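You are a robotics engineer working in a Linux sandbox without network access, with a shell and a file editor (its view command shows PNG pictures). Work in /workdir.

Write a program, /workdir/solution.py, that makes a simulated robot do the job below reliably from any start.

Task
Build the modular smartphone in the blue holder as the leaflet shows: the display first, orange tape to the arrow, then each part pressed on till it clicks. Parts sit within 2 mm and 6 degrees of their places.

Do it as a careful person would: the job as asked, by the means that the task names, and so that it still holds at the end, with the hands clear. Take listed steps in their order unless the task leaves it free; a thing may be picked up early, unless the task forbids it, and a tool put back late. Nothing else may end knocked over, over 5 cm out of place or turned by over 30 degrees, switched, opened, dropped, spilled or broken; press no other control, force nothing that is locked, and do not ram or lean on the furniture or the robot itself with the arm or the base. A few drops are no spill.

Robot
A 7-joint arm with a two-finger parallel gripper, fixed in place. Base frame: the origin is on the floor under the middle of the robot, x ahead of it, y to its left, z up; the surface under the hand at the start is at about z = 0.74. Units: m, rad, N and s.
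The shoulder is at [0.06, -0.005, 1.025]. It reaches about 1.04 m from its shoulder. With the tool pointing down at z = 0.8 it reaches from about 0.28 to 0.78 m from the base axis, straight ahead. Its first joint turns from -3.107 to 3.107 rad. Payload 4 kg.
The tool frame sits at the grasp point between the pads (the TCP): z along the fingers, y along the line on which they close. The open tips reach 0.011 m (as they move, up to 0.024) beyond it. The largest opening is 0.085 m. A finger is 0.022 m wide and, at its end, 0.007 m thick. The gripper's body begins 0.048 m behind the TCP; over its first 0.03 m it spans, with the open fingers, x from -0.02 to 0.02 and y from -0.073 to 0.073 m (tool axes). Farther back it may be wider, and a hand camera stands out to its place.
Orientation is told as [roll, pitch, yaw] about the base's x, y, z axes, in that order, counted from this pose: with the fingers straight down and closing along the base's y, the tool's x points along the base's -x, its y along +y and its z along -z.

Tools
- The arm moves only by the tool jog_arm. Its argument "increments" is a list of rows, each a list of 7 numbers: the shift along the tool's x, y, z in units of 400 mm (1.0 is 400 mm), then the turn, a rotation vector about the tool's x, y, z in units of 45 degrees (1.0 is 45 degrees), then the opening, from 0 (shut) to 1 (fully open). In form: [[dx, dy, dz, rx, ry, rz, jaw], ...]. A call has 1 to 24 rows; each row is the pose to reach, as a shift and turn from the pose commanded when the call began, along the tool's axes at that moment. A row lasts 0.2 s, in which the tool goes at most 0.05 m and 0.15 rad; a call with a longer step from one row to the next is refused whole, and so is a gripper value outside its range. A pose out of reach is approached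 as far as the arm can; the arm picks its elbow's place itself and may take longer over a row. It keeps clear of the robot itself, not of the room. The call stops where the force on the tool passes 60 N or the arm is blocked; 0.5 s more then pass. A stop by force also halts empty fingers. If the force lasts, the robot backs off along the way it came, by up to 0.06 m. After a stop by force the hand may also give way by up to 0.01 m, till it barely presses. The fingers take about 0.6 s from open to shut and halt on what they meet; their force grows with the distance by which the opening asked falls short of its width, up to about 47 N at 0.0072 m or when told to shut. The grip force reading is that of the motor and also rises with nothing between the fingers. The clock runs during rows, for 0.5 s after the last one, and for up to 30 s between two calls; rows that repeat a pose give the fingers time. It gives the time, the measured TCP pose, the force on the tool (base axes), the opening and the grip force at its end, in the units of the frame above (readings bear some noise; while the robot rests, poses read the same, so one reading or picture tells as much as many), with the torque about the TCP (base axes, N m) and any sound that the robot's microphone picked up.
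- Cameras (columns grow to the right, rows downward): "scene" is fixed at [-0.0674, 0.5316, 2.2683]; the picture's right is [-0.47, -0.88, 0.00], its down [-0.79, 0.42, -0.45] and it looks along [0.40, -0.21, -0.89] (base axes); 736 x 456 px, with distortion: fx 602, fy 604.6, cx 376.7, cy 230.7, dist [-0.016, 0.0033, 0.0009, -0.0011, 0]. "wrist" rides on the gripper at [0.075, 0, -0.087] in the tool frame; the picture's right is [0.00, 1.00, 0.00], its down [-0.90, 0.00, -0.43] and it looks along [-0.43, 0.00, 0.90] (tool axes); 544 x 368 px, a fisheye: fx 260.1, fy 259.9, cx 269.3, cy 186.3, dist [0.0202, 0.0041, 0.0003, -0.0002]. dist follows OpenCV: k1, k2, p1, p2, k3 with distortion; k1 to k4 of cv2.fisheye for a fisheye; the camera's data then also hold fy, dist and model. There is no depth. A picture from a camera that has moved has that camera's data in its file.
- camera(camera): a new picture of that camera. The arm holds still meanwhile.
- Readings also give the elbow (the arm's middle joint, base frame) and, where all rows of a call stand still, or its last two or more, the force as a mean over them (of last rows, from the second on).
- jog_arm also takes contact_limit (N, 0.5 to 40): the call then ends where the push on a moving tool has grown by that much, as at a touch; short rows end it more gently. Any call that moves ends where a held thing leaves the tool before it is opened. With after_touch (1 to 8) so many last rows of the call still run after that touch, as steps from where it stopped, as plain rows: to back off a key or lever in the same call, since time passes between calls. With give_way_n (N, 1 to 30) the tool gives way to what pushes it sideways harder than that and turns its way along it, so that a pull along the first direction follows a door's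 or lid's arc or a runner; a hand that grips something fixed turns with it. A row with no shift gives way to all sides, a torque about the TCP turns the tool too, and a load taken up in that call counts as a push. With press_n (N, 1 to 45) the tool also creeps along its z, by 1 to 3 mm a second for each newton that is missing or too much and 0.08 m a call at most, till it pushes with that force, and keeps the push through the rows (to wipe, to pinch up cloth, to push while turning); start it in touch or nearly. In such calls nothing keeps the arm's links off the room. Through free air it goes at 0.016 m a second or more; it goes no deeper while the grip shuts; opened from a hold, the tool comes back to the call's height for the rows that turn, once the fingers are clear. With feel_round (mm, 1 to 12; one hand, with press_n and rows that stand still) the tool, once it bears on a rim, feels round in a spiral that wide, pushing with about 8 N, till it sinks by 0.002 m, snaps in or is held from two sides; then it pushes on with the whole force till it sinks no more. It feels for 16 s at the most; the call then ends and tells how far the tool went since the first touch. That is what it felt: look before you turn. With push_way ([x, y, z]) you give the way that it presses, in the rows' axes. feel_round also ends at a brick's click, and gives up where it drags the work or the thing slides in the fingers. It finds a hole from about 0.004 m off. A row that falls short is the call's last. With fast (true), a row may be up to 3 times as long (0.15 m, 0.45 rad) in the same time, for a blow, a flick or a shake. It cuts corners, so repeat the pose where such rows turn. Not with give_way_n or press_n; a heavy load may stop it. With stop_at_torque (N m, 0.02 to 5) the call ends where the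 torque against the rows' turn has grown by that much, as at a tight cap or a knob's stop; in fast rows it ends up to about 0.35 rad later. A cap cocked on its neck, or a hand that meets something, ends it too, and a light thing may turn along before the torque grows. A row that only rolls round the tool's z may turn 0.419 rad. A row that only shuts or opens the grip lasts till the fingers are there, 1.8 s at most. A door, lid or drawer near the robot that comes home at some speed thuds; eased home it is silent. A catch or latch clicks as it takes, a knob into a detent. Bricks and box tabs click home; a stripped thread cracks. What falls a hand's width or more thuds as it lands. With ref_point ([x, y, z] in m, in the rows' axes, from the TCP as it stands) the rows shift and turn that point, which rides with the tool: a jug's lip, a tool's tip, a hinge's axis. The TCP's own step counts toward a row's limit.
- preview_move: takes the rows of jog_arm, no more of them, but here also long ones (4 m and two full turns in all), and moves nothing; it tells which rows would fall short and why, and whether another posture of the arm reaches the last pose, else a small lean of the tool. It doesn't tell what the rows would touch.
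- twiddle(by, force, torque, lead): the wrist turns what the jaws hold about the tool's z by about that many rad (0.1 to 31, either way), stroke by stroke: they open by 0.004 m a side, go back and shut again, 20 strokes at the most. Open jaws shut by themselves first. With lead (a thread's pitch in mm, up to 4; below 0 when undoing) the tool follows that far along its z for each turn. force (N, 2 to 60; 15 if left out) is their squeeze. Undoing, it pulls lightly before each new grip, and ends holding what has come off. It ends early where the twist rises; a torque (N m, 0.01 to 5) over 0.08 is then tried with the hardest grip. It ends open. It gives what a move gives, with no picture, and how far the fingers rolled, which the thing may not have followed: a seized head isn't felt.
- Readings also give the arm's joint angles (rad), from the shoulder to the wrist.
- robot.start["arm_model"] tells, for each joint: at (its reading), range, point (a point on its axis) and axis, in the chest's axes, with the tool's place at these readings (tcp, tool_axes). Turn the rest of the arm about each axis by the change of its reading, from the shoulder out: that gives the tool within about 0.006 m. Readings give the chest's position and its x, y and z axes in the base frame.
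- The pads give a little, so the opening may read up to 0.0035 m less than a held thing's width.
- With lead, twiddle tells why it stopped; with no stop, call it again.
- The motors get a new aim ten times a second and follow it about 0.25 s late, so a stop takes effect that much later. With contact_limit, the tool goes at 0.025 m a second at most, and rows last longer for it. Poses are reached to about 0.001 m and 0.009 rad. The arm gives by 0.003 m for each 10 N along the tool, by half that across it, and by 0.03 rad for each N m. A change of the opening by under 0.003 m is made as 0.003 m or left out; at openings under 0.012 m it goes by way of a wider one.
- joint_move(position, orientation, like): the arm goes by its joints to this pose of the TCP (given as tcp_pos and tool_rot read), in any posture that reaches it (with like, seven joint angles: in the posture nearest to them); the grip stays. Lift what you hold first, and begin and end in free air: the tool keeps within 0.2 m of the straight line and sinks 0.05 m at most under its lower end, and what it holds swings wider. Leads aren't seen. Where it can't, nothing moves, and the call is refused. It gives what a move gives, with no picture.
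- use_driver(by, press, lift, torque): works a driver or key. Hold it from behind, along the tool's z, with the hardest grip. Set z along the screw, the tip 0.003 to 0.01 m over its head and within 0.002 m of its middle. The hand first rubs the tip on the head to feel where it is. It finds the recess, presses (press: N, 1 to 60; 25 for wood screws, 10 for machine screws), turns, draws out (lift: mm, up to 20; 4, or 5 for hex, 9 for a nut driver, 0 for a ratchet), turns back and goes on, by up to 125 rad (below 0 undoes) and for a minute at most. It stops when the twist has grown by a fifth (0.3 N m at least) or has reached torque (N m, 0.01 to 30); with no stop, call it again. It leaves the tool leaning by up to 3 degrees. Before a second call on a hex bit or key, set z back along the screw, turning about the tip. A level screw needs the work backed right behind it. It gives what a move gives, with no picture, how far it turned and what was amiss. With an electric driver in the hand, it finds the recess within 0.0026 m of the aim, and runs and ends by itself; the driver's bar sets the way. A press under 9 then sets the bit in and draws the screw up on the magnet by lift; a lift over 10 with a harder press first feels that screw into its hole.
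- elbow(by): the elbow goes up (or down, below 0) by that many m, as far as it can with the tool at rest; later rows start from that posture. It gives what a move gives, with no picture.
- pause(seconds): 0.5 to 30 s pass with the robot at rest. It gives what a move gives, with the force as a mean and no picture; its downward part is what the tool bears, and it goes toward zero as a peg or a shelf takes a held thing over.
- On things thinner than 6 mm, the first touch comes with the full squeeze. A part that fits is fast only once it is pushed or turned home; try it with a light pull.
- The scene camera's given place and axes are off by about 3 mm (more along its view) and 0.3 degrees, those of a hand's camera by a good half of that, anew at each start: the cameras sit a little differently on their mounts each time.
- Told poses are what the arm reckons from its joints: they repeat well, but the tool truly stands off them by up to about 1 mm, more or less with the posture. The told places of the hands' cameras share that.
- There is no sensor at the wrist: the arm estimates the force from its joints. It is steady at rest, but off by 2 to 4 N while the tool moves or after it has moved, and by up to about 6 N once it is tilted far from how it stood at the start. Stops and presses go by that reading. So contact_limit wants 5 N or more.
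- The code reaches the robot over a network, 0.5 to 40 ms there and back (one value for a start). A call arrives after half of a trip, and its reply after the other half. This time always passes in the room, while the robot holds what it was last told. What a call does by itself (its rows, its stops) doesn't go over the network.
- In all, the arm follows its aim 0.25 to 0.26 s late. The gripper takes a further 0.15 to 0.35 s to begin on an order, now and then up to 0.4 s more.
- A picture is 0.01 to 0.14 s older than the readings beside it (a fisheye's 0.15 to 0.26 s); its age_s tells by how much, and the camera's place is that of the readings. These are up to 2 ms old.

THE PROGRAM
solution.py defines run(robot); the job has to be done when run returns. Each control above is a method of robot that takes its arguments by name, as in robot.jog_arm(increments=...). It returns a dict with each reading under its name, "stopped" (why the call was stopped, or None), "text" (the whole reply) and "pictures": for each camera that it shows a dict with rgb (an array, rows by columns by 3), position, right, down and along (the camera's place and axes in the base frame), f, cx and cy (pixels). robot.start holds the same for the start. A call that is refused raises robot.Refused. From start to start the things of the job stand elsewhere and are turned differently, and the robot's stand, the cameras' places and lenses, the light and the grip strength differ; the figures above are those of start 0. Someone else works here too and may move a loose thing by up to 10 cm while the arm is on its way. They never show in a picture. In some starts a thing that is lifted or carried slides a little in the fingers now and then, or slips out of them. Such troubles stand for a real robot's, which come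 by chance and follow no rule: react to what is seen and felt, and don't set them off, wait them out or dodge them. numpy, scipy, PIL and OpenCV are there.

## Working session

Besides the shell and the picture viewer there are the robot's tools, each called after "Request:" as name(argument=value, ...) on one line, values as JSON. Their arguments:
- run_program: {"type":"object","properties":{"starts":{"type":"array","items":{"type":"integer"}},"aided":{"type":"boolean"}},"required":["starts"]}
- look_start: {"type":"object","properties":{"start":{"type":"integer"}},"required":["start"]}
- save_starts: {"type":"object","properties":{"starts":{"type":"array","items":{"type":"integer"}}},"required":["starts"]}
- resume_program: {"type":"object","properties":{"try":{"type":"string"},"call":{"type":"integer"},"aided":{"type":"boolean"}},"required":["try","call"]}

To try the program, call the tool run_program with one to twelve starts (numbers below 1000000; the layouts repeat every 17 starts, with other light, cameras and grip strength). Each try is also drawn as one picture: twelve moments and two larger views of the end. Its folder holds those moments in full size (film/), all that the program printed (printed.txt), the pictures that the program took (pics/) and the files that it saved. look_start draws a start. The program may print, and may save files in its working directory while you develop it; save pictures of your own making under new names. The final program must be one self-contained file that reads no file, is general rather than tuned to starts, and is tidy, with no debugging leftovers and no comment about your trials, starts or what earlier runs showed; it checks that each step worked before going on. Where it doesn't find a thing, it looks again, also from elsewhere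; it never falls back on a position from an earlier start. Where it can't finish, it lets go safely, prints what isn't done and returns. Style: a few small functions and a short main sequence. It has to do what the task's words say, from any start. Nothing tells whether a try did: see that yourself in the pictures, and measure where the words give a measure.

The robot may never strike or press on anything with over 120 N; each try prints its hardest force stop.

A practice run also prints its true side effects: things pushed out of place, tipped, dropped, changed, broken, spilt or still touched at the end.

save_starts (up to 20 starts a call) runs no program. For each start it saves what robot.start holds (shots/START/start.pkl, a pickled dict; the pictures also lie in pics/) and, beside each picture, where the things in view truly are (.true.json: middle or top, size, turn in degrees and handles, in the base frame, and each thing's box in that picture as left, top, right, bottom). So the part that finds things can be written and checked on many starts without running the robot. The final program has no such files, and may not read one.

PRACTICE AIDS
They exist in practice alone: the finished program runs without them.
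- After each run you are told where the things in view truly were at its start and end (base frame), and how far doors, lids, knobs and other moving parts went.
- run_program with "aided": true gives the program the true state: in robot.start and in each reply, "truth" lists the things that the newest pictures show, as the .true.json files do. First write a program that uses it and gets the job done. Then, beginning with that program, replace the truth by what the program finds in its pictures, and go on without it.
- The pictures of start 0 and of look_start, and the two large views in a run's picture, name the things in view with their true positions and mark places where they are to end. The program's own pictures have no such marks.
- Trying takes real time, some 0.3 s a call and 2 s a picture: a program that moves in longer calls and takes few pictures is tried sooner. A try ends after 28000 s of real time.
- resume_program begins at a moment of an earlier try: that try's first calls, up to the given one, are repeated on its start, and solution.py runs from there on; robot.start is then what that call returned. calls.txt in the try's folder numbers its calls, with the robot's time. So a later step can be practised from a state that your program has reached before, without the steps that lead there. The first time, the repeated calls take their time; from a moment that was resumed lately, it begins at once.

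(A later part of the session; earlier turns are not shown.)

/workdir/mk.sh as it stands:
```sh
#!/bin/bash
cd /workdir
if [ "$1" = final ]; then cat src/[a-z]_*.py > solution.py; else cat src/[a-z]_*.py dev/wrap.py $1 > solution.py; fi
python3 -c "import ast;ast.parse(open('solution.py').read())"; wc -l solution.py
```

```bash
cd /workdir && ./mk.sh final && md5sum solution.py data/final_v10.py && wc -l solution.py && ls runs | tail -20 && ls view | tail -30
```

```text
1456 solution.py
5886d12d560085925c6eb11b738687ab  solution.py
5886d12d560085925c6eb11b738687ab  data/final_v10.py
1456 solution.py
066_start172
066_start189
067_start189
067_start190
067_start191
067_start192
067_start193
067_start194
067_start195
067_start196
068_start197
068_start198
068_start199
068_start200
068_start201
068_start202
068_start203
068_start204
068_start205
069_start204
final_065_start155.png
final_066_start189.png
final_067_start189.png
final_067_start190.png
final_067_start191.png
final_067_start192.png
final_067_start193.png
final_067_start194.png
final_067_start195.png
final_067_start196.png
final_068_start197.png
final_068_start198.png
final_068_start199.png
final_068_start200.png
final_068_start201.png
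final_068_start202.png
final_068_start203.png
final_068_start204.png
final_068_start205.png
final_rest.png
leaf0.png
leaf1.png
leaf2.png
leaf3.png
r155.png
scenes0.png
scenes1.png
scenes2.png
t100.png
t95.png
```

```bash
cd /workdir && ls runs/069_start204 && wc -l runs/069_start204/trace.txt && grep -n -i "pop\|ring" runs/069_start204/trace.txt | head -80
```

```text
calls.txt
film
film.png
log.pkl
pics
printed.txt
solution.py
trace.txt
184 runs/069_start204/trace.txt
111:     #655 install/put_in/press t=805  pop [703.7 139.6 787.7] [0.2, 0.5, -0.2]
155:== first lens ring #898 t=1110
170:== second lens ring #988 t=1218
```

```bash
cd /workdir && cat runs/069_start204/trace.txt | cut -c1-200 | sed -n 90,184p; wc -l src/*.py
```

```text
   plan [710, 83, 777]@[0, 181] -> [669, 140, 787]@[0, 180] w12 
   take True e [ 0.7 -0.4  1.5] w 12.0 F 29
   carry True w 12.0 F 29
    press F5 -> 1.2 | [-0.4 -0.2 1.5]0 [0.6 0.1 1.3]3 [0.4 0.2 1.2]5 [0.2 0.1 1.5]0
     #569 install/put_in/press t=710  snap [669.7 139.  789. ] [-2.0, 0.4, 9.7]
    press F47 -> 0.0 | [0.7 0.2 1.2]5 [0. -0.2 0. ]9 [0. -0.2 0. ]9 [0.2 -0.1 0.1]2
== zoom camera #573 t=715
   inspect #573 at [658. -75. 751.] -> 0.92 [656.2 -73.2 754.6] y89.9 t0 err [0.2 0.8 0.6] y-0.1 (tilt 0)
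   plan [660, -73, 777]@[0, 180] -> [690, 140, 787]@[0, 180] w12 
   take True e [-0.3 -0.1  0.8] w 12.0 F 31
   carry True w 12.0 F 30
    press F5 -> 1.5 | [0.2 0.4 1.7]0 [0.1 0.3 1.5]3 [-0.2 0.1 1.5]4 [-0.2 -0.  1.7]0
     #612 install/put_in/press t=758  snap [689.8 139.4 788.8] [0.0, 1.0, 8.7]
    press F47 -> 0.6 | [0.3 0.2 1.5]5 [0.1 0.2 0.6]8 [0.1 0.2 0.6]8 [0.2 0.2 0.7]0
== wide camera #616 t=763
   inspect #616 at [657. -22. 752.] -> 0.94 [655.6 -21.2 754.2] y90.6 t0 err [-0.4 -0.2  0.2] y0.6 (tilt 0)
   plan [658, -21, 777]@[0, 181] -> [704, 140, 787]@[0, 180] w12 
   take True e [-0.2 -0.2 -0.3] w 12.0 F 34
   carry True w 12.0 F 34
    press F5 -> 1.2 | [0.3 0.5 1.1]2 [-0.2 0.6 1.2]4 [-0.2 0.3 1.2]5 [-0.2 0.2 1.4]0
     #653 install/put_in/press t=802  snap [704.  139.5 787.4] [-0.5, 0.4, 13.2]
     #655 install/put_in/press t=805  pop [703.7 139.6 787.7] [0.2, 0.5, -0.2]
    press F47 -> 0.3 | [0.2 -0.  1.1]9 [0.2 0.3 0.3]13 [0.2 0.3 0.3]13 [-0.1 0.4 0.6]0
   inspect #657 at [702. 140. 765.] -> 0.91 [702.  139.6 766.6] y91.2 t0 err [ 0.   0.6 -0.4] y1.2 (tilt 0)
    press F6 -> 0.8 | [0.7 0.4 0.8]3 [0.6 -0.  0.9]6 [0.5 -0.1 0.8]7 [0.5 -0.2 1.1]1
     #685 install/press_home/press t=836  snap [702.4 139.5 791.4] [-0.6, 1.4, 10.4]
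    press F50 -> -0.3 | [0.6 -0.2 0.8]6 [0.5 0.3 -0.3]10 [0.5 0.3 -0.3]10 [0.1 0.1 -0.1]1
== battery #688 t=839
   inspect #688 at [635. 320. 754.] -> 0.89 [635.3 319.9 754.7] y-87.7 t0 err [-0.7 -0.1 -0.3] y0.3 (tilt 0)
   plan [635, 320, 776]@[0, 272] -> [685, 205, 784]@[0, 270] w42 
   take True e [-0.   0.3  0.2] w 42.0 F 44
   carry True w 42.0 F 42
    press F5 -> 1.5 | [0.2 0.3 1.5]2 [0.3 0.3 1.5]4 [0.2 0.1 1.5]5 [0.2 -0.  1.7]0
     #719 install/put_in/press t=880  snap [684.9 205.  784.8] [-0.4, 0.6, 17.2]
    press F47 -> 0.3 | [0.2 0.1 1.3]12 [-0.1 -0.  0.3]17 [0. 0.1 0.3]17 [0.1 0.1 0.4]0
== charging coil #723 t=886
    rival_mark 0.19
   inspect #723 at [730. 324. 755.] -> 0.78 [730.5 323.7 754. ] y-87.7 t0 err [-0.5 -0.3 -0. ] y0.3 (tilt 0)
   plan [731, 320, 776]@[30, 272] -> [685, 204, 788]@[30, 270] w46 
   take True e [-0.   0.4  0.3] w 45.6 F 43
   carry True w 45.6 F 44
    press F5 -> 3.3 | [0.8 -0.6 3.5]0 [0.9 -0.9 3.5]3 [0.6 -1.6 3.3]6 [-0.6 -0.1 3.4]-2
    press F12 -> 0.7 | [-0.3 -0.1 0.8]8 [-0.3 -0.1 0.8]9 [-0.2 -0.1 0.7]10 [-0.3 -0.1 1. ]0
    rival_mark 0.00
   inspect #765 at [685. 207. 766.] -> 0.77 [684.6 207.3 767.1] y90.0 t0 err [-0.4  0.3 -0.9] y0.0 (tilt 0)
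    press F6 -> 0.5 | [0.2 -0.  0.7]0 [0.3 0.1 0.6]2 [0.4 0.2 0.5]5 [0.5 0.3 0.7]2
     #796 install/press_home/press t=972  snap [684.9 206.8 791.8] [-0.6, 1.4, 20.6]
    press F50 -> -0.9 | [0.2 0.1 0.3]16 [-0.1 0.1 -0.9]20 [-0.1 0.1 -0.9]19 [0.1 0.1 -0.5]2
== back shell #799 t=976
   inspect #799 at [726. 438. 754.] -> 0.77 [726.  437.6 753.7] y-87.7 t0 err [-0.   0.6 -1.3] y0.3 (tilt 0)
   plan [726, 429, 772]@[50, 272] -> [685, 187, 784]@[50, 270] w60 
   take True e [-0.  -0.2 -0.2] w 60.0 F 43
   carry True w 60.0 F 43
    press F5 -> 0.7 | [-0.2 -0.4 0.9]0 [-0.1 -0.4 0.8]2 [-0.1 -0.5 0.7]5 [-0.2 -0.1 1.1]-1
     #840 install/put_in/press t=1032  snap [685.  185.9 783.1] [-0.6, 0.2, 20.6]
    press F47 -> -0.8 | [-0.1 0.  0.2]15 [0. -0.2 -0.8]20 [0. -0.2 -0.8]20 [0.  0. -0.6]0
== camera bezel #844 t=1037
   inspect #844 at [776.   6. 753.] -> 0.89 [775.6   5.8 754.1] y90.4 t0 err [-0.4  0.8  0.1] y0.4 (tilt 0)
   plan [773, 6, 775]@[5, 180] -> [692, 140, 794]@[5, 180] w17 
   take True e [ 0.5  0.2 -0.5] w 16.7 F 17
   carry True w 16.7 F 17
    press F5 -> 2.6 | [0.4 -0.2 2.9]1 [0.4 -0.1 2.8]3 [0.3 -0.2 2.6]5 [0.2 -0.  2.9]1
     press F6 -> 2.1 | [0.1 0.3 2.3]2 [-0.3 0.3 2.2]4 [-0.3 0.3 2.1]7 [-0.3 0.4 2.4]0
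     #895 put_in/press_home/press t=1106  snap [694.  139.3 797.9] [0.4, 0.2, 17.5]
     press F50 -> 0.2 | [0.1 0.2 1.5]13 [0. 0.1 0.2]17 [0. 0.1 0.2]17 [-0.2 -0.  0.6]1
== first lens ring #898 t=1110
    rival_mark 0.00
   inspect #898 at [ 723. -130.  745.] -> 0.58 [ 723.1 -130.7  741.9] y-159.9 t0 err [-0.9  0.3 -0.1] y17.1 (tilt 0)
   plan [723, -131, 765]@[0, 189] -> [702, 140, 798]@[0, 180] w14 
    press F5 -> -0.2 | [0.5 -0.3 -0.2]2 [0.5 -0.2 -0.2]4 [0.5 -0.3 -0.2]6 [0.1 0.1 -0.2]0
   take True e [-0.2 -0.2  0. ] w 13.7 F 33
   carry True w 13.7 F 33
    press F5 -> 0.9 | [0.1 0.2 1. ]2 [0.1 0.2 1. ]3 [0.1 -0.  0.9]5 [0. -0.  1.1]0
    rival_mark 0.00
   inspect #941 at [702. 140. 775.] -> 0.70 [701.8 139.5 777.1] y-91.3 t0 err [-0.2  0.5  0.1] y-84.3 (tilt 0)
   measure_bezel [-0.3  0.1  0. ]
    press F6 -> 1.2 | [0.1 -0.2 1.3]3 [0.1 -0.2 1.3]5 [0.2 -0.3 1.2]7 [-0.1 -0.2 1.6]0
     #976 install/press_home/work_in t=1206  snap [701.9 140.3 800.8] [2.3, -0.1, 32.8]
     press F26 -> -0.7 | [0.2 0.2 -0.6]21 [0.1 0.3 -0.7]24 [0.1 0.3 -0.7]27 [0.2 0.3 0.2]0
    work_in strokes 3 snaps 18 | [0.4 0. 0.5]33 [0.2 0.9 -0.9]32 [(-1.0, 0, 0.776)]
== second lens ring #988 t=1218
    rival_mark 0.00
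   inspect #988 at [507.  44. 745.] -> 0.60 [506.3  43.8 742.4] y27.4 t0 err [ 0.3 -0.2  0.4] y45.4 (tilt 0)
   plan [506, 44, 765]@[0, 189] -> [685, 140, 798]@[0, 180] w14 
    press F5 -> -0.7 | [0.3 0.5 -0.7]3 [0.3 0.5 -0.7]4 [0.3 0.5 -0.7]8 [0.  0.3 -0.6]0
   take True e [ 0.1  0.2 -0.9] w 13.1 F 26
   carry True w 13.1 F 26
    press F5 -> 0.9 | [-0.2 -0.3 1.1]0 [0.1 -0.3 0.9]2 [0.2 -0.1 0.9]5 [0.3 -0.1 1. ]2
    rival_mark 0.00
   inspect #1021 at [685. 140. 775.] -> 0.70 [685.3 139.7 777.2] y90.0 t0 err [-0.7 -0.3  0.2] y-63.0 (tilt 0)
   measure_bezel [-0.8 -0.1  0. ]
    press F6 -> 1.0 | [-0.  0.1 1.1]2 [-0. 0. 1.]3 [-0.1 0.  1. ]5 [-0.  0.  1.1]2
     #1069 install/press_home/work_in t=1334  snap [685.4 139.7 801.2] [1.3, -1.3, 34.5]
     press F26 -> -0.6 | [0.5 0.4 -0.4]25 [0.3 0.4 -0.5]28 [0.3 0.4 -0.6]31 [0.5 0.7 0.2]2
    work_in strokes 13 snaps 19 | [0.2 0.1 0.6]35 [0.3 0.4 0.6]35 [0.3 0.5 -0.5]34 [(-5.0, 0, 0.776)]
  122 src/a_geometry.py
  136 src/b_pictures.py
  271 src/c_shapes.py
   46 src/d_parts.py
  161 src/e_hand.py
   83 src/f_holder.py
  286 src/g_bench.py
  185 src/h_grips.py
  166 src/i_task.py
 1456 total
```

```bash
cd /workdir && cat src/h_*.py src/i_task.py
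```

```text
# ---------------------------------------------------------------- planning grips

# A way to move a part: the tool's poses where it takes it and puts it, the width gripped, the height of the ground that is to be
# felt for first (0 for none), and whether the part goes to its seat.
Way = namedtuple('Way', 'take put width ground seats')
FINGER_EDGE, OVER_GROUND = 0.011, 0.2 * MM
RIGHTING_UP, RIGHTING_DOWN = np.radians([57, -47])
# A lens ring looks round, but catches only near every eighth of a turn; so each new grip twists it on a little.
TWIST = np.radians(9)


def forward(yaw):
    """The level direction from the fingers to the camera."""
    return tool_axes([0, 0, yaw])[:, 0]


def upward(tool):
    """The steepest way up between the fingers, for a unit of height."""
    way = UP - tool.axes[:, 1] * tool.axes[2, 1]
    return way / way[2]


def grip_at(spot, yaw, pitch, width, behind, roll=0):
    """The tool pose with the fingertips' lowest corners so far behind a spot, and level with it."""
    axes = about('ZX', [yaw, roll]) @ tool_axes([0, pitch, 0])
    return Pose(spot - forward(yaw) * behind - axes @ [-FINGER_EDGE, 0, tip_reach(width)], axes)


def centred(pitch, gap):
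    """How far behind a spot the fingertips' corners go for their middles, or edges so far over them, to be at it."""
    return min(FINGER_EDGE, gap / np.tan(pitch + 1e-6))


def grip_yaws(shape, pose, across):
    """The tool's yaws at which the jaws close along this axis of a part."""
    if shape.round and abs(pose.axes[2, 2]) > 0.9:
        return pose.yaw + np.arange(8) * np.pi / 4
    return heading(pose.axes[:, across]) + np.array([0.5, 1.5]) * np.pi


def fingertips(tool, width):
    """Points across one fingertip and then the other, on their way in to a part's width."""
    gaps = np.outer([-1, 1], width / 2 + np.array([-1, 2, 6, 10]) * MM).ravel()
    return tool.place(grid(np.linspace(-0.012, 0.012, 9), gaps, [tip_reach(width)]))


def bite(shape, pose, tool, width):
    """How far both fingers reach down a part's sides."""
    side = pose.within(tool).place(shape.sides)
    side = side[(np.abs(side[:, 0]) < FINGER_EDGE) & (np.abs(side[:, 1]) > width / 2 - 3 * MM)]
    return tip_reach(width) - max(side[sign * side[:, 1] > 0, 2].min(initial=1) for sign in (1, -1))


def overlap(bench, tool, width):
    """How far the closed fingers' inner faces reach down beside a fitted part, by which they would lift the whole phone."""
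    faces = tool.place(grid(np.linspace(-0.0125, 0.0125, 11), np.array([-1, 1]) * (width - MM) / 2,
                            tip_reach(width) - np.arange(0, 16, 1.5) * MM))
    heights = bench.terrain.under(faces)
    return (heights - faces[:, 2])[heights > bench.pad.centre[2] + MM].max(initial=0)


def tip_spot(bench, part, pose, tips):
    """The spot under a part's middle at which the fingertips are so high over its underside, yet off the ground,
    and the height of that ground if it is the table or a mat."""
    bottom = pose.centre[2] - part.shape.half_height(pose.axes)
    on_stand, on_holder = bench.on_stand(part, pose), bench.on_holder(pose.centre, 0)
    raised = on_stand or on_holder and part.shape is RING
    return at_height(pose.centre, bottom + (tips if raised else max(tips, OVER_GROUND))), 0 if on_stand or on_holder else bottom


def seat_ways(bench, part, pose):
    """Ways to take an upright part straight to its seat, with their costs."""
    shape, seat = part.shape, bench.seat(part)
    width, length = shape.size[part.across], shape.size[1 - part.across]
    period = (np.pi / 2 if width == length else np.pi) if part.turnable else 2 * np.pi
    turn = TWIST * (shape is RING) if shape.round else wrap(pose.yaw - seat.yaw, period)
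    level = Pose(pose.centre, about('z', seat.yaw + turn))
    spot, ground = tip_spot(bench, part, pose, part.tips * MM)
    least = 20 if part.thin and not bench.on_stand(part, pose) else 0
    shifts = np.array([0, 20, 40, 51] if length > 0.1 else [0, -2, 2, -4, 4, -6, 6] if length < 0.02 else [0, -11, 11]) * MM
    for yaw, pitch, shift, flip in product(grip_yaws(shape, level, part.across), np.radians(np.arange(least, 56, 5)),
                                           shifts, [0, np.pi][:1 + part.turnable]):
        if shape.round:
            level = Pose(pose.centre, about('z', yaw + (1 - part.across) * np.pi / 2))
        behind = centred(pitch, (0.5 if shape.round else 1.2) * MM) + shift
        if shift <= 0 <= behind or pitch == 0 or length > 0.04:
            take = grip_at(spot, yaw, pitch, width, behind)
            put = Pose(seat.centre, seat.axes @ about('z', flip)).carrying(take.within(level))
            cost = pitch + abs(shift) * (15 if length > 0.1 else 40) + 0.1 * np.linalg.norm(take.turn_to(put))
            yield cost, Way(take, put, width, ground, True)


def rightings(bench, part, pose, across):
    """Grips with which a part that lies on its side or upside down is turned towards upright: cost, way, and last pitch."""
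    shape, width = part.shape, part.shape.size[across]
    spot, ground = tip_spot(bench, part, pose, OVER_GROUND)
    for yaw in grip_yaws(shape, pose, across) if pose.tilt > 0.8 else []:
        half, facing = np.abs(forward(yaw) @ pose.axes) @ shape.size / 2, forward(yaw) @ pose.axes[:, 2]
        if facing > 0.6:
            cost, pitch, end, behind = 1, 0, RIGHTING_UP, half + MM
        elif facing < -0.6:
            cost, pitch, end, behind = 1.3, 0, RIGHTING_DOWN, 2 * FINGER_EDGE - half - MM
        elif pose.axes[2, 2] < -0.8:
            cost, pitch, end = 1.3 + 20 * half, RIGHTING_UP, RIGHTING_DOWN if half > 0.012 else RIGHTING_UP - np.pi / 2
            behind = -1.5 * MM if shape.round else half - 3 * MM
        else:
            continue
        yield cost, Way(grip_at(spot, yaw, pitch, width, behind), None, width, ground, False), end


def lifts(bench, part, pose, across):
    """Grips that just lift a part, however it leans, with the jaws level or rolled with it and as deep as the ground allows:
    cost, way, and the last pitch, which levels it."""
    size, axes = part.shape.size, pose.axes.T
    along, third = sorted({0, 1, 2} - {across}, key=lambda axis: abs(axes[axis, 2]))
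    level = np.cross(UP, axes[along]) * np.sign(np.cross(UP, axes[along]) @ axes[across])
    shifts = np.linspace(-1, 1, 9) * max(10 * MM, size[along] / 2 - 9 * MM)
    for share, sign, pitch, shift in product((0, 0.5, 1), (1, -1), (0, 0.3, 0.5)[part.thin:], shifts):
        line = sign * ((1 - share) * level + share * axes[across])
        line /= np.linalg.norm(line)
        yaw, width = heading(line) - np.pi / 2, np.abs(axes @ line) @ size
        take = grip_at(pose.centre + shift * axes[along], yaw, pitch, width, centred(pitch, MM), np.arcsin(line[2]))
        up = upward(take)
        take = take.moved(-up * (np.abs(axes[[across, third]] @ up) @ size[[across, third]] / 2 + 2 * MM))
        tips = fingertips(take, width)
        room = (tips[:, 2] - bench.floor(tips)).min()
        take = take.moved(up * max(0, OVER_GROUND - room))
        ground = take.place(hand_hull(width))[:, 2].min() - max(room, OVER_GROUND)
        levelling = pitch - np.arcsin(axes[along, 2]) * np.sign(axes[along] @ forward(yaw))
        end = np.clip(levelling, 0, 0.9)
        askew = 3 * np.linalg.norm(np.cross(line, axes[across])) + abs(line[2]) + abs(levelling - end)
        yield 4 + 0.5 * pitch + 20 * abs(shift) + askew, Way(take, None, width, ground, False), end


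def aside_ways(bench, part, pose):
    """Ways to put a part on the free table, on the way turning it towards upright if the grip allows, with their costs."""
    shape, place = part.shape, bench.free_place(part.shape, pose)
    if shape.round:
        pose = Pose(pose.centre, pose.axes @ about('z', np.arctan2(-pose.axes[2, 0], pose.axes[2, 1])))
    yaws = heading(place - SHOULDER) + np.radians([45, -45, 60, -60, 75, -75])
    later = [0.1 * abs(yaw - yaws.mean()) + bench.risk(grip_at(place, yaw + np.pi, RIGHTING_UP, 0.02, 0), 0.02) / 9
             for yaw in yaws]
    for across in np.flatnonzero((4.5 * MM < shape.size) & (shape.size < 0.07) & (np.abs(pose.axes[2]) < 0.7)):
        for cost, way, end in chain(rightings(bench, part, pose, across), lifts(bench, part, pose, across)):
            inner = pose.within(way.take)
            corners = np.vstack([inner.place(box(shape.size)), hand_hull(way.width)])
            for yaw, extra in zip(yaws, later):
                axes = tool_axes([0, end, yaw + np.pi * (end >= 0)])
                yield cost + extra, way._replace(
                    put=Pose(at_height(place - axes @ inner.centre, TABLE - (corners @ axes[2]).min()), axes))


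def hazards(bench, part, pose, way):
    """The cost of a shallow bite, of things in the fingers' way, and of poses that are hard to reach."""
    total = np.clip(3 - bite(part.shape, pose, way.take, way.width) / MM, 0, 3) ** 2
    total += 8 * np.clip(overlap(bench, way.take, way.width) / MM - 0.35, 0, 1)
    cluttered = bench.cluttered(fingertips(way.take, way.width + 7 * MM))
    total += 20 * max(0, cluttered.reshape(2, -1).mean(1).max() - 0.05)
    for tool, slack in ((way.take, 0), (way.put, 2 * MM)):
        fingers = np.vstack([fingertips(tool, way.width + slack) - tool.axes[:, 2] * back for back in (0, 6 * MM, 12 * MM)])
        sunk = (bench.terrain.under(fingers) - fingers[:, 2]).max() / MM + min(part.tips, 0) - 0.2
        total += np.interp(sunk, [0, 1, 11], [0, 1, 6]) + bench.risk(tool, way.width + 8 * MM) \
            + 0.05 * abs(tool_angles(tool)[2] - 3.9)
    return total


def alike(way, other):
    """Whether two ways take a part at much the same place and across the same line."""
    tips = [take.place(UP * tip_reach(way.width)) for take in (way.take, other.take)]
    return apart(*tips) < 0.015 and abs(way.take.axes[:, 1] @ other.take.axes[:, 1]) > 0.9


def plan(bench, part, pose, failed):
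    """The best way to move a part, unlike the grips that have failed."""
    level = pose.tilt < np.clip(4 * MM / part.shape.size.max(), 0.07, 0.2)
    least, best = np.inf, None
    for cost, way in chain(seat_ways(bench, part, pose) if level else [], aside_ways(bench, part, pose)):
        cost += 2.5 * sum(alike(way, other) for other in failed)
        if cost < least and (cost := cost + hazards(bench, part, pose, way)) < least:
            least, best = cost, way
    if not best:
        raise Unfinished(f'the {part.name} lies so that it cannot be gripped')
    return best


# ---------------------------------------------------------------- fitting the parts

ATTEMPTS = 36
SNAP_FORCE, RING_FORCE = 47, 34
STOPPING_WAY = 0.025


def take(bench, part, pose, way):
    """Grip a part, feeling for the ground first if that is close under the fingertips. Gives how far the tool is then off the
    planned grip, or None if the fingers could not get round the part or don't hold it."""
    hand, goal, up = bench.hand, way.take, upward(way.take)
    hand.opening = way.width + 8 * MM
    lowest, lowest_open = (goal.place(hand_hull(opening))[:, 2].min() for opening in (way.width, hand.opening))
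    over = goal.moved(up * (max(pose.centre[2] + part.shape.half_height(pose.axes), LOOSE_TOP) + 4 * MM - lowest))
    if not bench.travel(Pose(at_height(over.centre, max(TRAVEL, over.centre[2])), over.axes)):
        return None
    hand.go(over.moved(UP * 2 * MM), step=0.012)
    hand.settle(over)
    if not hand.go(goal.moved(up * MM), step=1.2 * MM, contact_limit=7):
        if bite(part.shape, pose, hand.pose, way.width) < MM:
            return None
        hand.go(hand.pose.moved(up * MM))
    error = 0
    if lowest - way.ground < 2 * MM:
        error = hand.press(goal.moved(up * (way.ground - lowest_open)), 5, deepest=2.5 * MM)
        error = error if error > -2.5 * MM else -0.5 * MM
    hand.settle(goal.moved(up * error))
    hand.set_opening(way.width - (4 if part.thin else 8) * MM)
    if hand.holds(way.width):
        return Pose(hand.pose.within(goal.moved(up * min(error, 0.5 * MM))).centre * [1, 0, 1], np.eye(3))


def carry(bench, part, held, way):
    """Bring the held part, low over the bench, to just over where it is put; False if it was lost on the way."""
    hand = bench.hand
    corners = np.vstack([held.place(box(part.shape.size)), hand_hull(way.width)])
    shares = np.linspace(0, 1, 5) if np.linalg.norm(way.take.turn_to(way.put)) > 0.3 else [1]
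    leans = product(np.linspace(tool_angles(way.take), tool_angles(way.put), 9), shares)
    hang = max(-(corners @ tool_axes(angles * share)[2]).min() for angles, share in leans)
    height = bench.pad.centre[2] + max(0.018, part.seat[2] * MM + 0.008) + hang
    now = hand.pose
    stages = [(Pose(at_height(now.centre, max(height, now.centre[2] + 0.008)), now.axes), 0.012),
              (Pose(at_height(way.put.centre, height), way.put.axes), 0.02), (way.put.moved(UP * 0.008), 0.005)]
    for goal, step in stages:
        arrived = bench.travel(goal, step)
        if not hand.holds(way.width):
            return False
        if not arrived:
            raise Unfinished(f'the arm could not bring the {part.name} to its place')
    hand.settle(way.put.moved(UP * 0.0075))
    return hand.holds(way.width)


def release(hand, more=6 * MM):
    hand.set_opening(hand.reply['gripper_width'] + more)
    hand.rise(TRAVEL)


def press_home(bench, part):
    """Press the part that lies in its seat with the shut fingertips; a lens ring has to be worked in."""
    hand, seat = bench.hand, bench.seat(part)
    top = seat.centre + UP * (part.shape.layers[0].top * MM - part.shape.size[2] / 2)
    holds = grid(seat.yaw + np.array([0, np.pi]), np.arange(0, 0.5, 0.1))
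    if part.shape is RING:
        holds = [(np.pi - STROKES * STROKE_TURN / 2, 0)]
    goals = [grip_at(top, yaw, pitch, 0, centred(pitch, 0.2 * MM)) for yaw, pitch in holds]
    goal = min(goals, key=lambda tool: bench.risk(tool, 0) - tool.tilt + 0.01 * np.linalg.norm(hand.pose.turn_to(tool)))
    hand.opening = 0
    hand.travel(Pose(at_height(goal.centre, TRAVEL), goal.axes))
    hand.go(goal.moved(UP * 0.01), step=0.01)
    hand.settle(goal.moved(UP * 0.007))
    snaps = hand.snaps
    if hand.press(goal, 6) < 4 * MM and hand.snaps == snaps:
        if part.shape is RING:
            hand.work_in(goal, RING_FORCE)
        else:
            hand.press(goal, SNAP_FORCE + 3)
    hand.rise(TRAVEL)


def put_in(bench, part, way):
    """Lower the held part into its seat and press it home. One that would slip in the jaws is let go before it is pressed,
    and a lens ring is left to be looked at first. False if it was pressed right down in the jaws, yet didn't click."""
    hand, snaps = bench.hand, bench.hand.snaps
    slips = part.thin or part.shape.round
    height, lowest = hand.press(way.put, 5, deepest=MM), np.inf
    if not slips and hand.snaps == snaps and hand.holds(way.width):
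        lowest = hand.press(way.put, SNAP_FORCE if height < ON_RIM else 12, deepest=MM)
    release(hand)
    if slips and part.shape is not RING and part.clicks and hand.snaps == snaps and height < ON_RIM:
        press_home(bench, part)
    return hand.snaps > snaps or lowest > MM


def move(bench, part, pose, failed):
    """Take a part and put it in its seat, or aside; gives about how it lies afterwards. A plain part looks the same from both
    sides, and shows that it is upside down only by going in without a click."""
    hand, way = bench.hand, plan(bench, part, pose, failed)
    failed.append(way)
    offset = take(bench, part, pose, way)
    if offset is None:
        release(hand)
        return pose
    bench.note_taken(part, pose)
    held, way = pose.within(way.take.carrying(offset)), way._replace(put=way.put.carrying(offset))
    if not carry(bench, part, held, way):
        lost = hand.pose.carrying(held)
        release(hand)
        return lost.moved((pose.centre - lost.centre) * STOPPING_WAY / max(STOPPING_WAY, apart(pose.centre, lost.centre)))
    failed.clear()
    if not way.seats:
        hand.press(way.put.moved(UP * MM), 4, deepest=0)
        release(hand, 0.014)
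    elif not put_in(bench, part, way) and part.shape.plain:
        held = held.reversed()
    return way.put.carrying(held)


def find(bench, part, near, failed):
    """Locate a part, warily if grips away from its seat keep failing. One that is plain, or stands on its edge, is taken to
    face as it was put."""
    pose = bench.locate(part, near, len(failed) > 1 and apart(near.centre, bench.seat(part).centre) > 0.012)
    if near and (part.shape.plain or abs(pose.axes[2, 2]) < 0.5) and pose.axes[:, 2] @ near.axes[:, 2] < -0.5:
        return pose.reversed()
    return pose


def install(bench, part):
    """Fit a part, from wherever it lies, till it is heard to click or, if it has no catch, seen to sit. One that sits is
    pressed, and set in anew if that fails. If something is heard to pop out, the parts before it are pressed again too."""
    hand, near, failed, pressed = bench.hand, None, [], False
    clicks, pops = hand.clicks, hand.pops
    for _ in range(ATTEMPTS):
        pose = find(bench, part, near, failed)
        if part.shape is RING and apart(pose.centre, bench.seat(part).centre) < 0.01:
            bench.measure_bezel()
        pressed = bench.sits(part, pose) and not pressed
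        if pressed and not part.clicks:
            return
        near = pose if pressed else move(bench, part, pose, failed)
        for loose in PARTS[bench.fitted:0:-1][:3 if hand.pops > pops else 1] if pressed else []:
            if hand.clicks <= clicks:
                press_home(bench, loose)
        if hand.clicks > clicks:
            return
    raise Unfinished(f'the {part.name} could not be fitted')


def put_down(hand):
    """Lower whatever the hand holds till it touches something, and let go."""
    if hand.reply['grasp_force'] > 4 and hand.reply['gripper_width'] > 3 * MM:
        hand.go(Pose(at_height(hand.pose.centre, TABLE), hand.pose.axes), step=2 * MM, contact_limit=7)
    release(hand)


def run(robot):
    hand, bench = Hand(robot), None
    try:
        bench = Bench(hand)
        for part in PARTS:
            install(bench, part)
            bench.note_fitted(part)
    except Exception as problem:
        print(f'Stopped: {problem}. Not fitted:', ', '.join(part.name for part in PARTS[bench.fitted if bench else 0:]))
    put_down(hand)
    hand.rise(0.9)
```

```bash
cd /workdir && cat src/e_hand.py src/d_parts.py
```

```text
# ---------------------------------------------------------------- the hand

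STROKES, STROKE_TURN, ROCKING = 21, 0.07, 0.055


class Unfinished(Exception):
    """The job cannot be carried on."""


class Hand:
    """Moves the tool by base-frame poses, takes pictures, and keeps the latest readings."""

    def __init__(self, robot):
        self.robot, self.reply = robot, robot.start
        self.opening, self.snaps, self.pops = OPEN, 0, 0
        self.mount, self.gains, self.offsets = np.zeros(6), None, []

    @property
    def pose(self):
        offset = np.mean(self.offsets, 0) if self.offsets else 0
        return Pose(np.array(self.reply['tcp_pos']) + offset, tool_axes(self.reply['tool_rot']))

    @property
    def push(self):
        return self.reply['wrist_force'][2]

    @property
    def clicks(self):
        """How many parts have been heard to snap in and stay in."""
        return self.snaps - self.pops

    def holds(self, width):
        return self.reply['grasp_force'] > 4 and -4 * MM < self.reply['gripper_width'] - width < 1.5 * MM

    def note(self, reply):
        """Keep a reply's readings and count the parts heard to snap in and to pop out; False if its move was stopped."""
        self.reply = {**self.reply, **reply}
        self.snaps += str(reply.get('heard')).count('snap')
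        self.pops += str(reply.get('heard')).count('pop')
        return not reply['stopped']

    def look(self):
        self.note(self.robot.pause(seconds=0.5))
        self.note(self.robot.camera(camera='wrist'))
        data = self.reply['pictures']['wrist']
        if self.gains is None:
            self.gains = white_balance(data['rgb'])
        picture = Picture(data, self.mount, self.gains, self.reply['gripper_width'])
        self.offsets.append(picture.tool.centre - self.reply['tcp_pos'])
        return picture

    def jog(self, steps, **options):
        """Run (shift, turn) steps, given in base axes from the present pose; False if they were stopped."""
        axes = self.pose.axes
        rows = [[*(shift @ axes / 0.4), *(turn @ axes / (np.pi / 4)), self.opening / OPEN] for shift, turn in steps]
        return self.note(self.robot.jog_arm(increments=np.array(rows).tolist(), **options))

    def set_opening(self, opening):
        self.opening = float(np.clip(opening, 0, OPEN))
        self.jog([(STILL, STILL)] * 3)

    def go(self, goal, step=0.04, **options):
        """Move in a straight line, by so much a row; False if the move was stopped."""
        for _ in range(8):
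            now = self.pose
            shift, start, swing = goal.centre - now.centre, tool_angles(now), tool_angles(goal) - tool_angles(now)
            count = int(max(np.linalg.norm(shift) / step, np.abs(swing).sum() / 0.14)) + 1
            shares = np.minimum(np.arange(1, min(count + 1, 24) + 1) / count, 1)
            steps = [(shift * s, now.turn_to(Pose(None, tool_axes(start + swing * s)))) for s in shares]
            if not self.jog(steps, **options):
                return False
            if count <= 24 and np.linalg.norm(goal.centre - self.pose.centre) < 4 * MM \
                    and np.abs(self.pose.turn_to(goal)).max() < 0.03:
                return True
        return False

    def unwind(self):
        """Bring the arm into its usual posture, high over the bench."""
        self.rise(0.88)
        self.note(self.robot.joint_move(position=[0.52, 0.12, 1.06], orientation=[0, 0.2, np.pi],
                                        like=[0.2, 0.3, 0, 1.2, 0, 1.3, 0]))

    def travel(self, goal, step=0.04):
        """Move through free air. The tool is levelled for a wide turn, lest the wrist flip, and a stuck arm is unwound."""
        for attempt in range(3):
            (_, pitch, yaw), (_, last_pitch, last_yaw) = tool_angles(self.pose), tool_angles(goal)
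            stages = [goal]
            if abs(last_yaw - yaw) > 0.35 and max(abs(pitch), abs(last_pitch)) > 0.4:
                middle = at_height((self.pose.centre + goal.centre) / 2, max(self.pose.centre[2], goal.centre[2]))
                middle -= at_height(middle - SHOULDER, 0) * max(0, 1 - 0.66 / apart(middle, SHOULDER))
                stages[:0] = [Pose(middle, tool_axes([0, 0, turn])) for turn in (yaw, last_yaw)]
            if all(self.go(stage, step) for stage in stages):
                return True
            if 'left the tool' in str(self.reply['stopped']) and self.reply['grasp_force'] < 4:
                break
            if attempt == 1 or not self.reply['stopped']:
                self.unwind()
        return False

    def settle(self, goal):
        """Take up the joints' slack till the tool stands at the goal, or bears on something."""
        rest = self.push
        for _ in range(7):
            shift, turn = (goal.centre - self.pose.centre).clip(-0.02, 0.02), self.pose.turn_to(goal).clip(-0.1, 0.1)
            if np.abs(shift).max() < 0.4 * MM and np.abs(turn).max() < 0.007 or self.push > rest + 7:
                break
            self.jog([(0.8 * shift, 0.6 * turn * (np.abs(turn) > 0.004))])

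    def rise(self, height):
        """Go straight up till the TCP is at least this high."""
        now = self.pose
        return now.centre[2] > height - 2 * MM or self.go(Pose(at_height(now.centre, height), now.axes), step=0.012)

    def bear_down(self, goal, force, deepest=1.5 * MM):
        """Go down on a goal's line and push straight, against the arm's give, till a click, this force or this depth
        under the goal. Gives the step that takes the push off again."""
        arms = [goal.centre - SHOULDER, goal.centre - self.reply['elbow']]
        bends = [np.cross(arm, UP) / 1300 for arm in arms]
        give = sum(np.cross(bend, arm) for bend, arm in zip(bends, arms)) + 0.0003 * UP
        rest, snaps, aim, load = self.push, self.snaps, self.pose.centre[2], 0
        for _ in range(60):
            height, push = self.pose.centre[2], self.push - rest
            if push > force or height < goal.centre[2] - deepest or self.snaps > snaps:
                break
            stride = give[2] * np.clip((force - push) / 3, 2.5, 6)
            aim -= stride
            more = (max(0, (height - aim - stride / 2) / give[2]) if push > 2.5 else 0) - load
            shift = -give * more if load + more else 0.5 * (goal.centre - self.pose.centre)
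            load += more
            if not self.jog([(at_height(shift, -stride), -sum(bends) * more)] * 2):
                return STILL, STILL
        if self.snaps > snaps:
            self.jog([(STILL, STILL)] * 3)
        return at_height(give * load, max(self.pose.centre[2] - aim, 0)), sum(bends) * load

    def ease_off(self, shift, turn):
        if not self.reply['stopped']:
            self.jog([(shift * share, turn * share) for share in (0.3, 0.6, 0.85, 1, 1)])

    def press(self, goal, force, deepest=1.5 * MM):
        """Bear down and ease off; gives the height over the goal at which the push ended."""
        back = self.bear_down(goal, force, deepest)
        height = self.pose.centre[2] - goal.centre[2]
        self.ease_off(*back)
        return height

    def work_in(self, goal, force):
        """Bear down on a tight round part, and twist it one way and back while rocking the fingertips on it, till it clicks;
        then press it level."""
        snaps, back = self.snaps, self.bear_down(goal, force)
        for stroke, turn in enumerate(np.repeat([1, -1], STROKES) * STROKE_TURN):
            if self.snaps > snaps or self.reply['stopped']:
                break
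            leans = about('z', stroke + np.arange(12) * np.pi / 4)[:, :, 0] * ROCKING * np.r_[0.6, np.ones(9), 0, 0][:, None]
            turns = np.outer(np.minimum(np.arange(1, 13) / 10, 1), UP * turn)
            self.jog([(STILL, swing) for swing in (Rot.from_rotvec(leans) * Rot.from_rotvec(turns)).as_rotvec()])
        self.ease_off(*back)
        if self.snaps > snaps:
            self.press(goal, force - 8)


# ---------------------------------------------------------------- the holder and the parts, as the leaflet shows them

HOLDER = Shape(16, Layer('blue', 170, 96, 6.4, top=8), Layer('black', 122, 48, 4.3, bottom=8, top=16),
               *(disc('grey', 6.25, u, v, top=9.1) for u, v in grid([-78, 78], [-41, 41])))
STOPS = [Layer('grey', length, width, 0, u * along, v * across, top=21)
         for length, width, u, v in [(10, 7, 55.5, 33.7), (7, 10, 70.7, 18)] for along, across in grid([-1, 1], [-1, 1])]
ARROW = grid([74.5, 76, 77.5], [-1.5, 0, 1.5], [0]) * MM
TAPE = Layer('orange', 14, 30, 0.3, 50)
SOCKETS = [Layer(colour, 4, 6, 0.3, u, v)
           for colour, u, v in [('purple', 12.8, 17), ('gold', 12.8, 1), ('red', 12.8, -16), ('copper', -12.8, -2)]]
RING = Shape(4, disc('black', 13.6), disc('light', 11.4), disc('glass', 8.2))

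# seat: the place of the part's underside, in mm from the middle of the pad's top, u towards the arrow.
# across: the part's axis along which the jaws close. tips: the fingertips' height over its underside (mm).
# thin: it is gripped lightly and pressed home only after it has been let go.
Part = namedtuple('Part', 'name shape seat across tips turnable thin clicks', defaults=[True, False, True])
PARTS = [
    Part('display', Shape(2.7, Layer('black', 134, 60, 7), Layer('slate', 120, 50, 2), TAPE), (0, 0, 0), 1, -2,
         turnable=False, thin=True, clicks=False),
    Part('core frame', Shape(4.6, Layer('grey', 134, 60, 7, top=2.3), TAPE, Layer('copper', 59, 9, 0.3, -10)), (0, 0, 2.7), 1, -2,
         turnable=False, thin=True),
    Part('vibration motor', Shape(6, disc('grey', 12), disc('red', 7.6)), (-54, -18, 5), 0, 1.5),
    Part('charging port', Shape(6, Layer('blue', 16, 14, 0.8), Layer('grey', 6.4, 8.4, 0.3, -4.8)), (-54, -2, 5), 0, 1.5,
         turnable=False),
    Part('speaker', Shape(6, Layer('black', 16, 16, 1.2)), (-54, 16, 5), 0, 1.5),
    Part('module bracket', Shape(5, Layer('grey', 18, 53.5, 0.5, bottom=3.5, top=4.8)), (-54, 0, 8), 0, -0.7),
    Part('logic board', Shape(3, Layer('green', 41, 52, 0.8, top=1.6), *SOCKETS), (42.7, 0, 5), 1, -2, turnable=False, thin=True),
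    Part('SIM holder', Shape(5, Layer('grey', 12, 14, 0.8), Layer('gold', 8, 10, 0.3)), (29.9, -17, 7), 0, 0.5),
    Part('radio shield', Shape(5, Layer('copper', 12, 9, 0.8)), (29.9, -2, 7), 0, 0.5),
    Part('processor shield', Shape(5, Layer('grey', 12, 18, 0.8)), (29.9, 15, 7), 0, 0.5),
    Part('earpiece', Shape(5, Layer('red', 12, 16, 0.8), Layer('grey', 7, 12.5, 2)), (55.5, -16, 7), 0, 0.5),
    Part('zoom camera', Shape(5, Layer('gold', 12, 11, 0.8), disc('dark', 8.2)), (55.5, 1, 7), 0, 0.5),
    Part('wide camera', Shape(5, Layer('purple', 12, 14, 0.8), disc('dark', 9.4)), (55.5, 17, 7), 0, 0.5),
    Part('battery', Shape(6, Layer('grey', 56, 42, 1), Layer('gold', 4, 41, 0.3, 26)), (-10, 0, 5), 1, 1.5, turnable=False),
    Part('charging coil', Shape(5, Layer('black', 40, 45.6, 0.5, bottom=3.5), disc('copper', 36.4), disc('dark', 15)),
         (-12, 0, 8), 1, 0),
    Part('back shell', Shape(10, Layer('teal', 134, 60, 7), disc('dark', 8.5, 55.5, 17), disc('dark', 8.5, 55.5, 1)),
         (0, 0, 5), 1, 3, turnable=False),
    Part('camera bezel', Shape(4, Layer('grey', 17, 33, 3, top=3), disc('dark', 9, 0, 8), disc('dark', 9, 0, -8)),
         (55.5, 9, 15), 0, -2, thin=True),
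    Part('first lens ring', RING, (55.5, 17, 18), 0, -0.3),
    Part('second lens ring', RING, (55.5, 1, 18), 0, -0.3),
]
BEZEL = PARTS[-3]
```

```bash
cd /workdir && sed -n 1370,1430p runs/068_start204/calls.txt | cut -c1-220; ls runs/068_start204; cat runs/068_start204/printed.txt
```

```text
1370 1815.7 s jog_arm
1371 1816.6 s jog_arm
1372 1817.6 s jog_arm
1373 1818.5 s jog_arm
1374 1819.4 s jog_arm
1375 1820.4 s jog_arm
1376 1821.9 s jog_arm
1377 1823.4 s jog_arm
1378 1824.6 s jog_arm
1379 1825.9 s jog_arm
1380 1827.0 s pause
1381 1827.0 s camera
1382 1828.9 s jog_arm
1383 1830.0 s pause
1384 1830.0 s camera
1385 1831.5 s jog_arm
1386 1832.5 s pause
1387 1832.6 s camera
1388 1835.2 s jog_arm
1389 1836.2 s jog_arm
1390 1836.9 s jog_arm
1391 1837.6 s jog_arm
1392 1838.6 s jog_arm
1393 1839.5 s jog_arm
1394 1840.4 s jog_arm
1395 1841.3 s jog_arm
1396 1842.3 s jog_arm
1397 1843.2 s jog_arm
1398 1844.7 s jog_arm
1399 1845.7 s jog_arm
1400 1846.6 s jog_arm
1401 1847.5 s jog_arm
1402 1848.5 s jog_arm
1403 1849.4 s jog_arm
1404 1850.3 s jog_arm
1405 1851.2 s jog_arm
1406 1852.2 s jog_arm
1407 1853.1 s jog_arm
1408 1854.0 s jog_arm
1409 1857.0 s jog_arm
1410 1859.9 s jog_arm
1411 1862.8 s jog_arm
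1412 1865.8 s jog_arm
1413 1868.7 s jog_arm
1414 1871.6 s jog_arm
1415 1874.5 s jog_arm
1416 1877.5 s jog_arm
1417 1879.6 s jog_arm
1418 1880.6 s jog_arm
1419 1882.3 s jog_arm
1420 1883.2 s jog_arm
1421 1884.0 s jog_arm
1422 1884.7 s jog_arm
1423 1885.6 s jog_arm
1424 1886.5 s jog_arm
1425 1887.5 s jog_arm
1426 1888.4 s jog_arm
1427 1889.3 s jog_arm
1428 1890.3 s jog_arm
1429 1891.2 s jog_arm
1430 1892.1 s jog_arm
calls.txt
film
film.png
pics
printed.txt
solution.py
Stopped: the second lens ring could not be fitted. Not fitted: second lens ring
```

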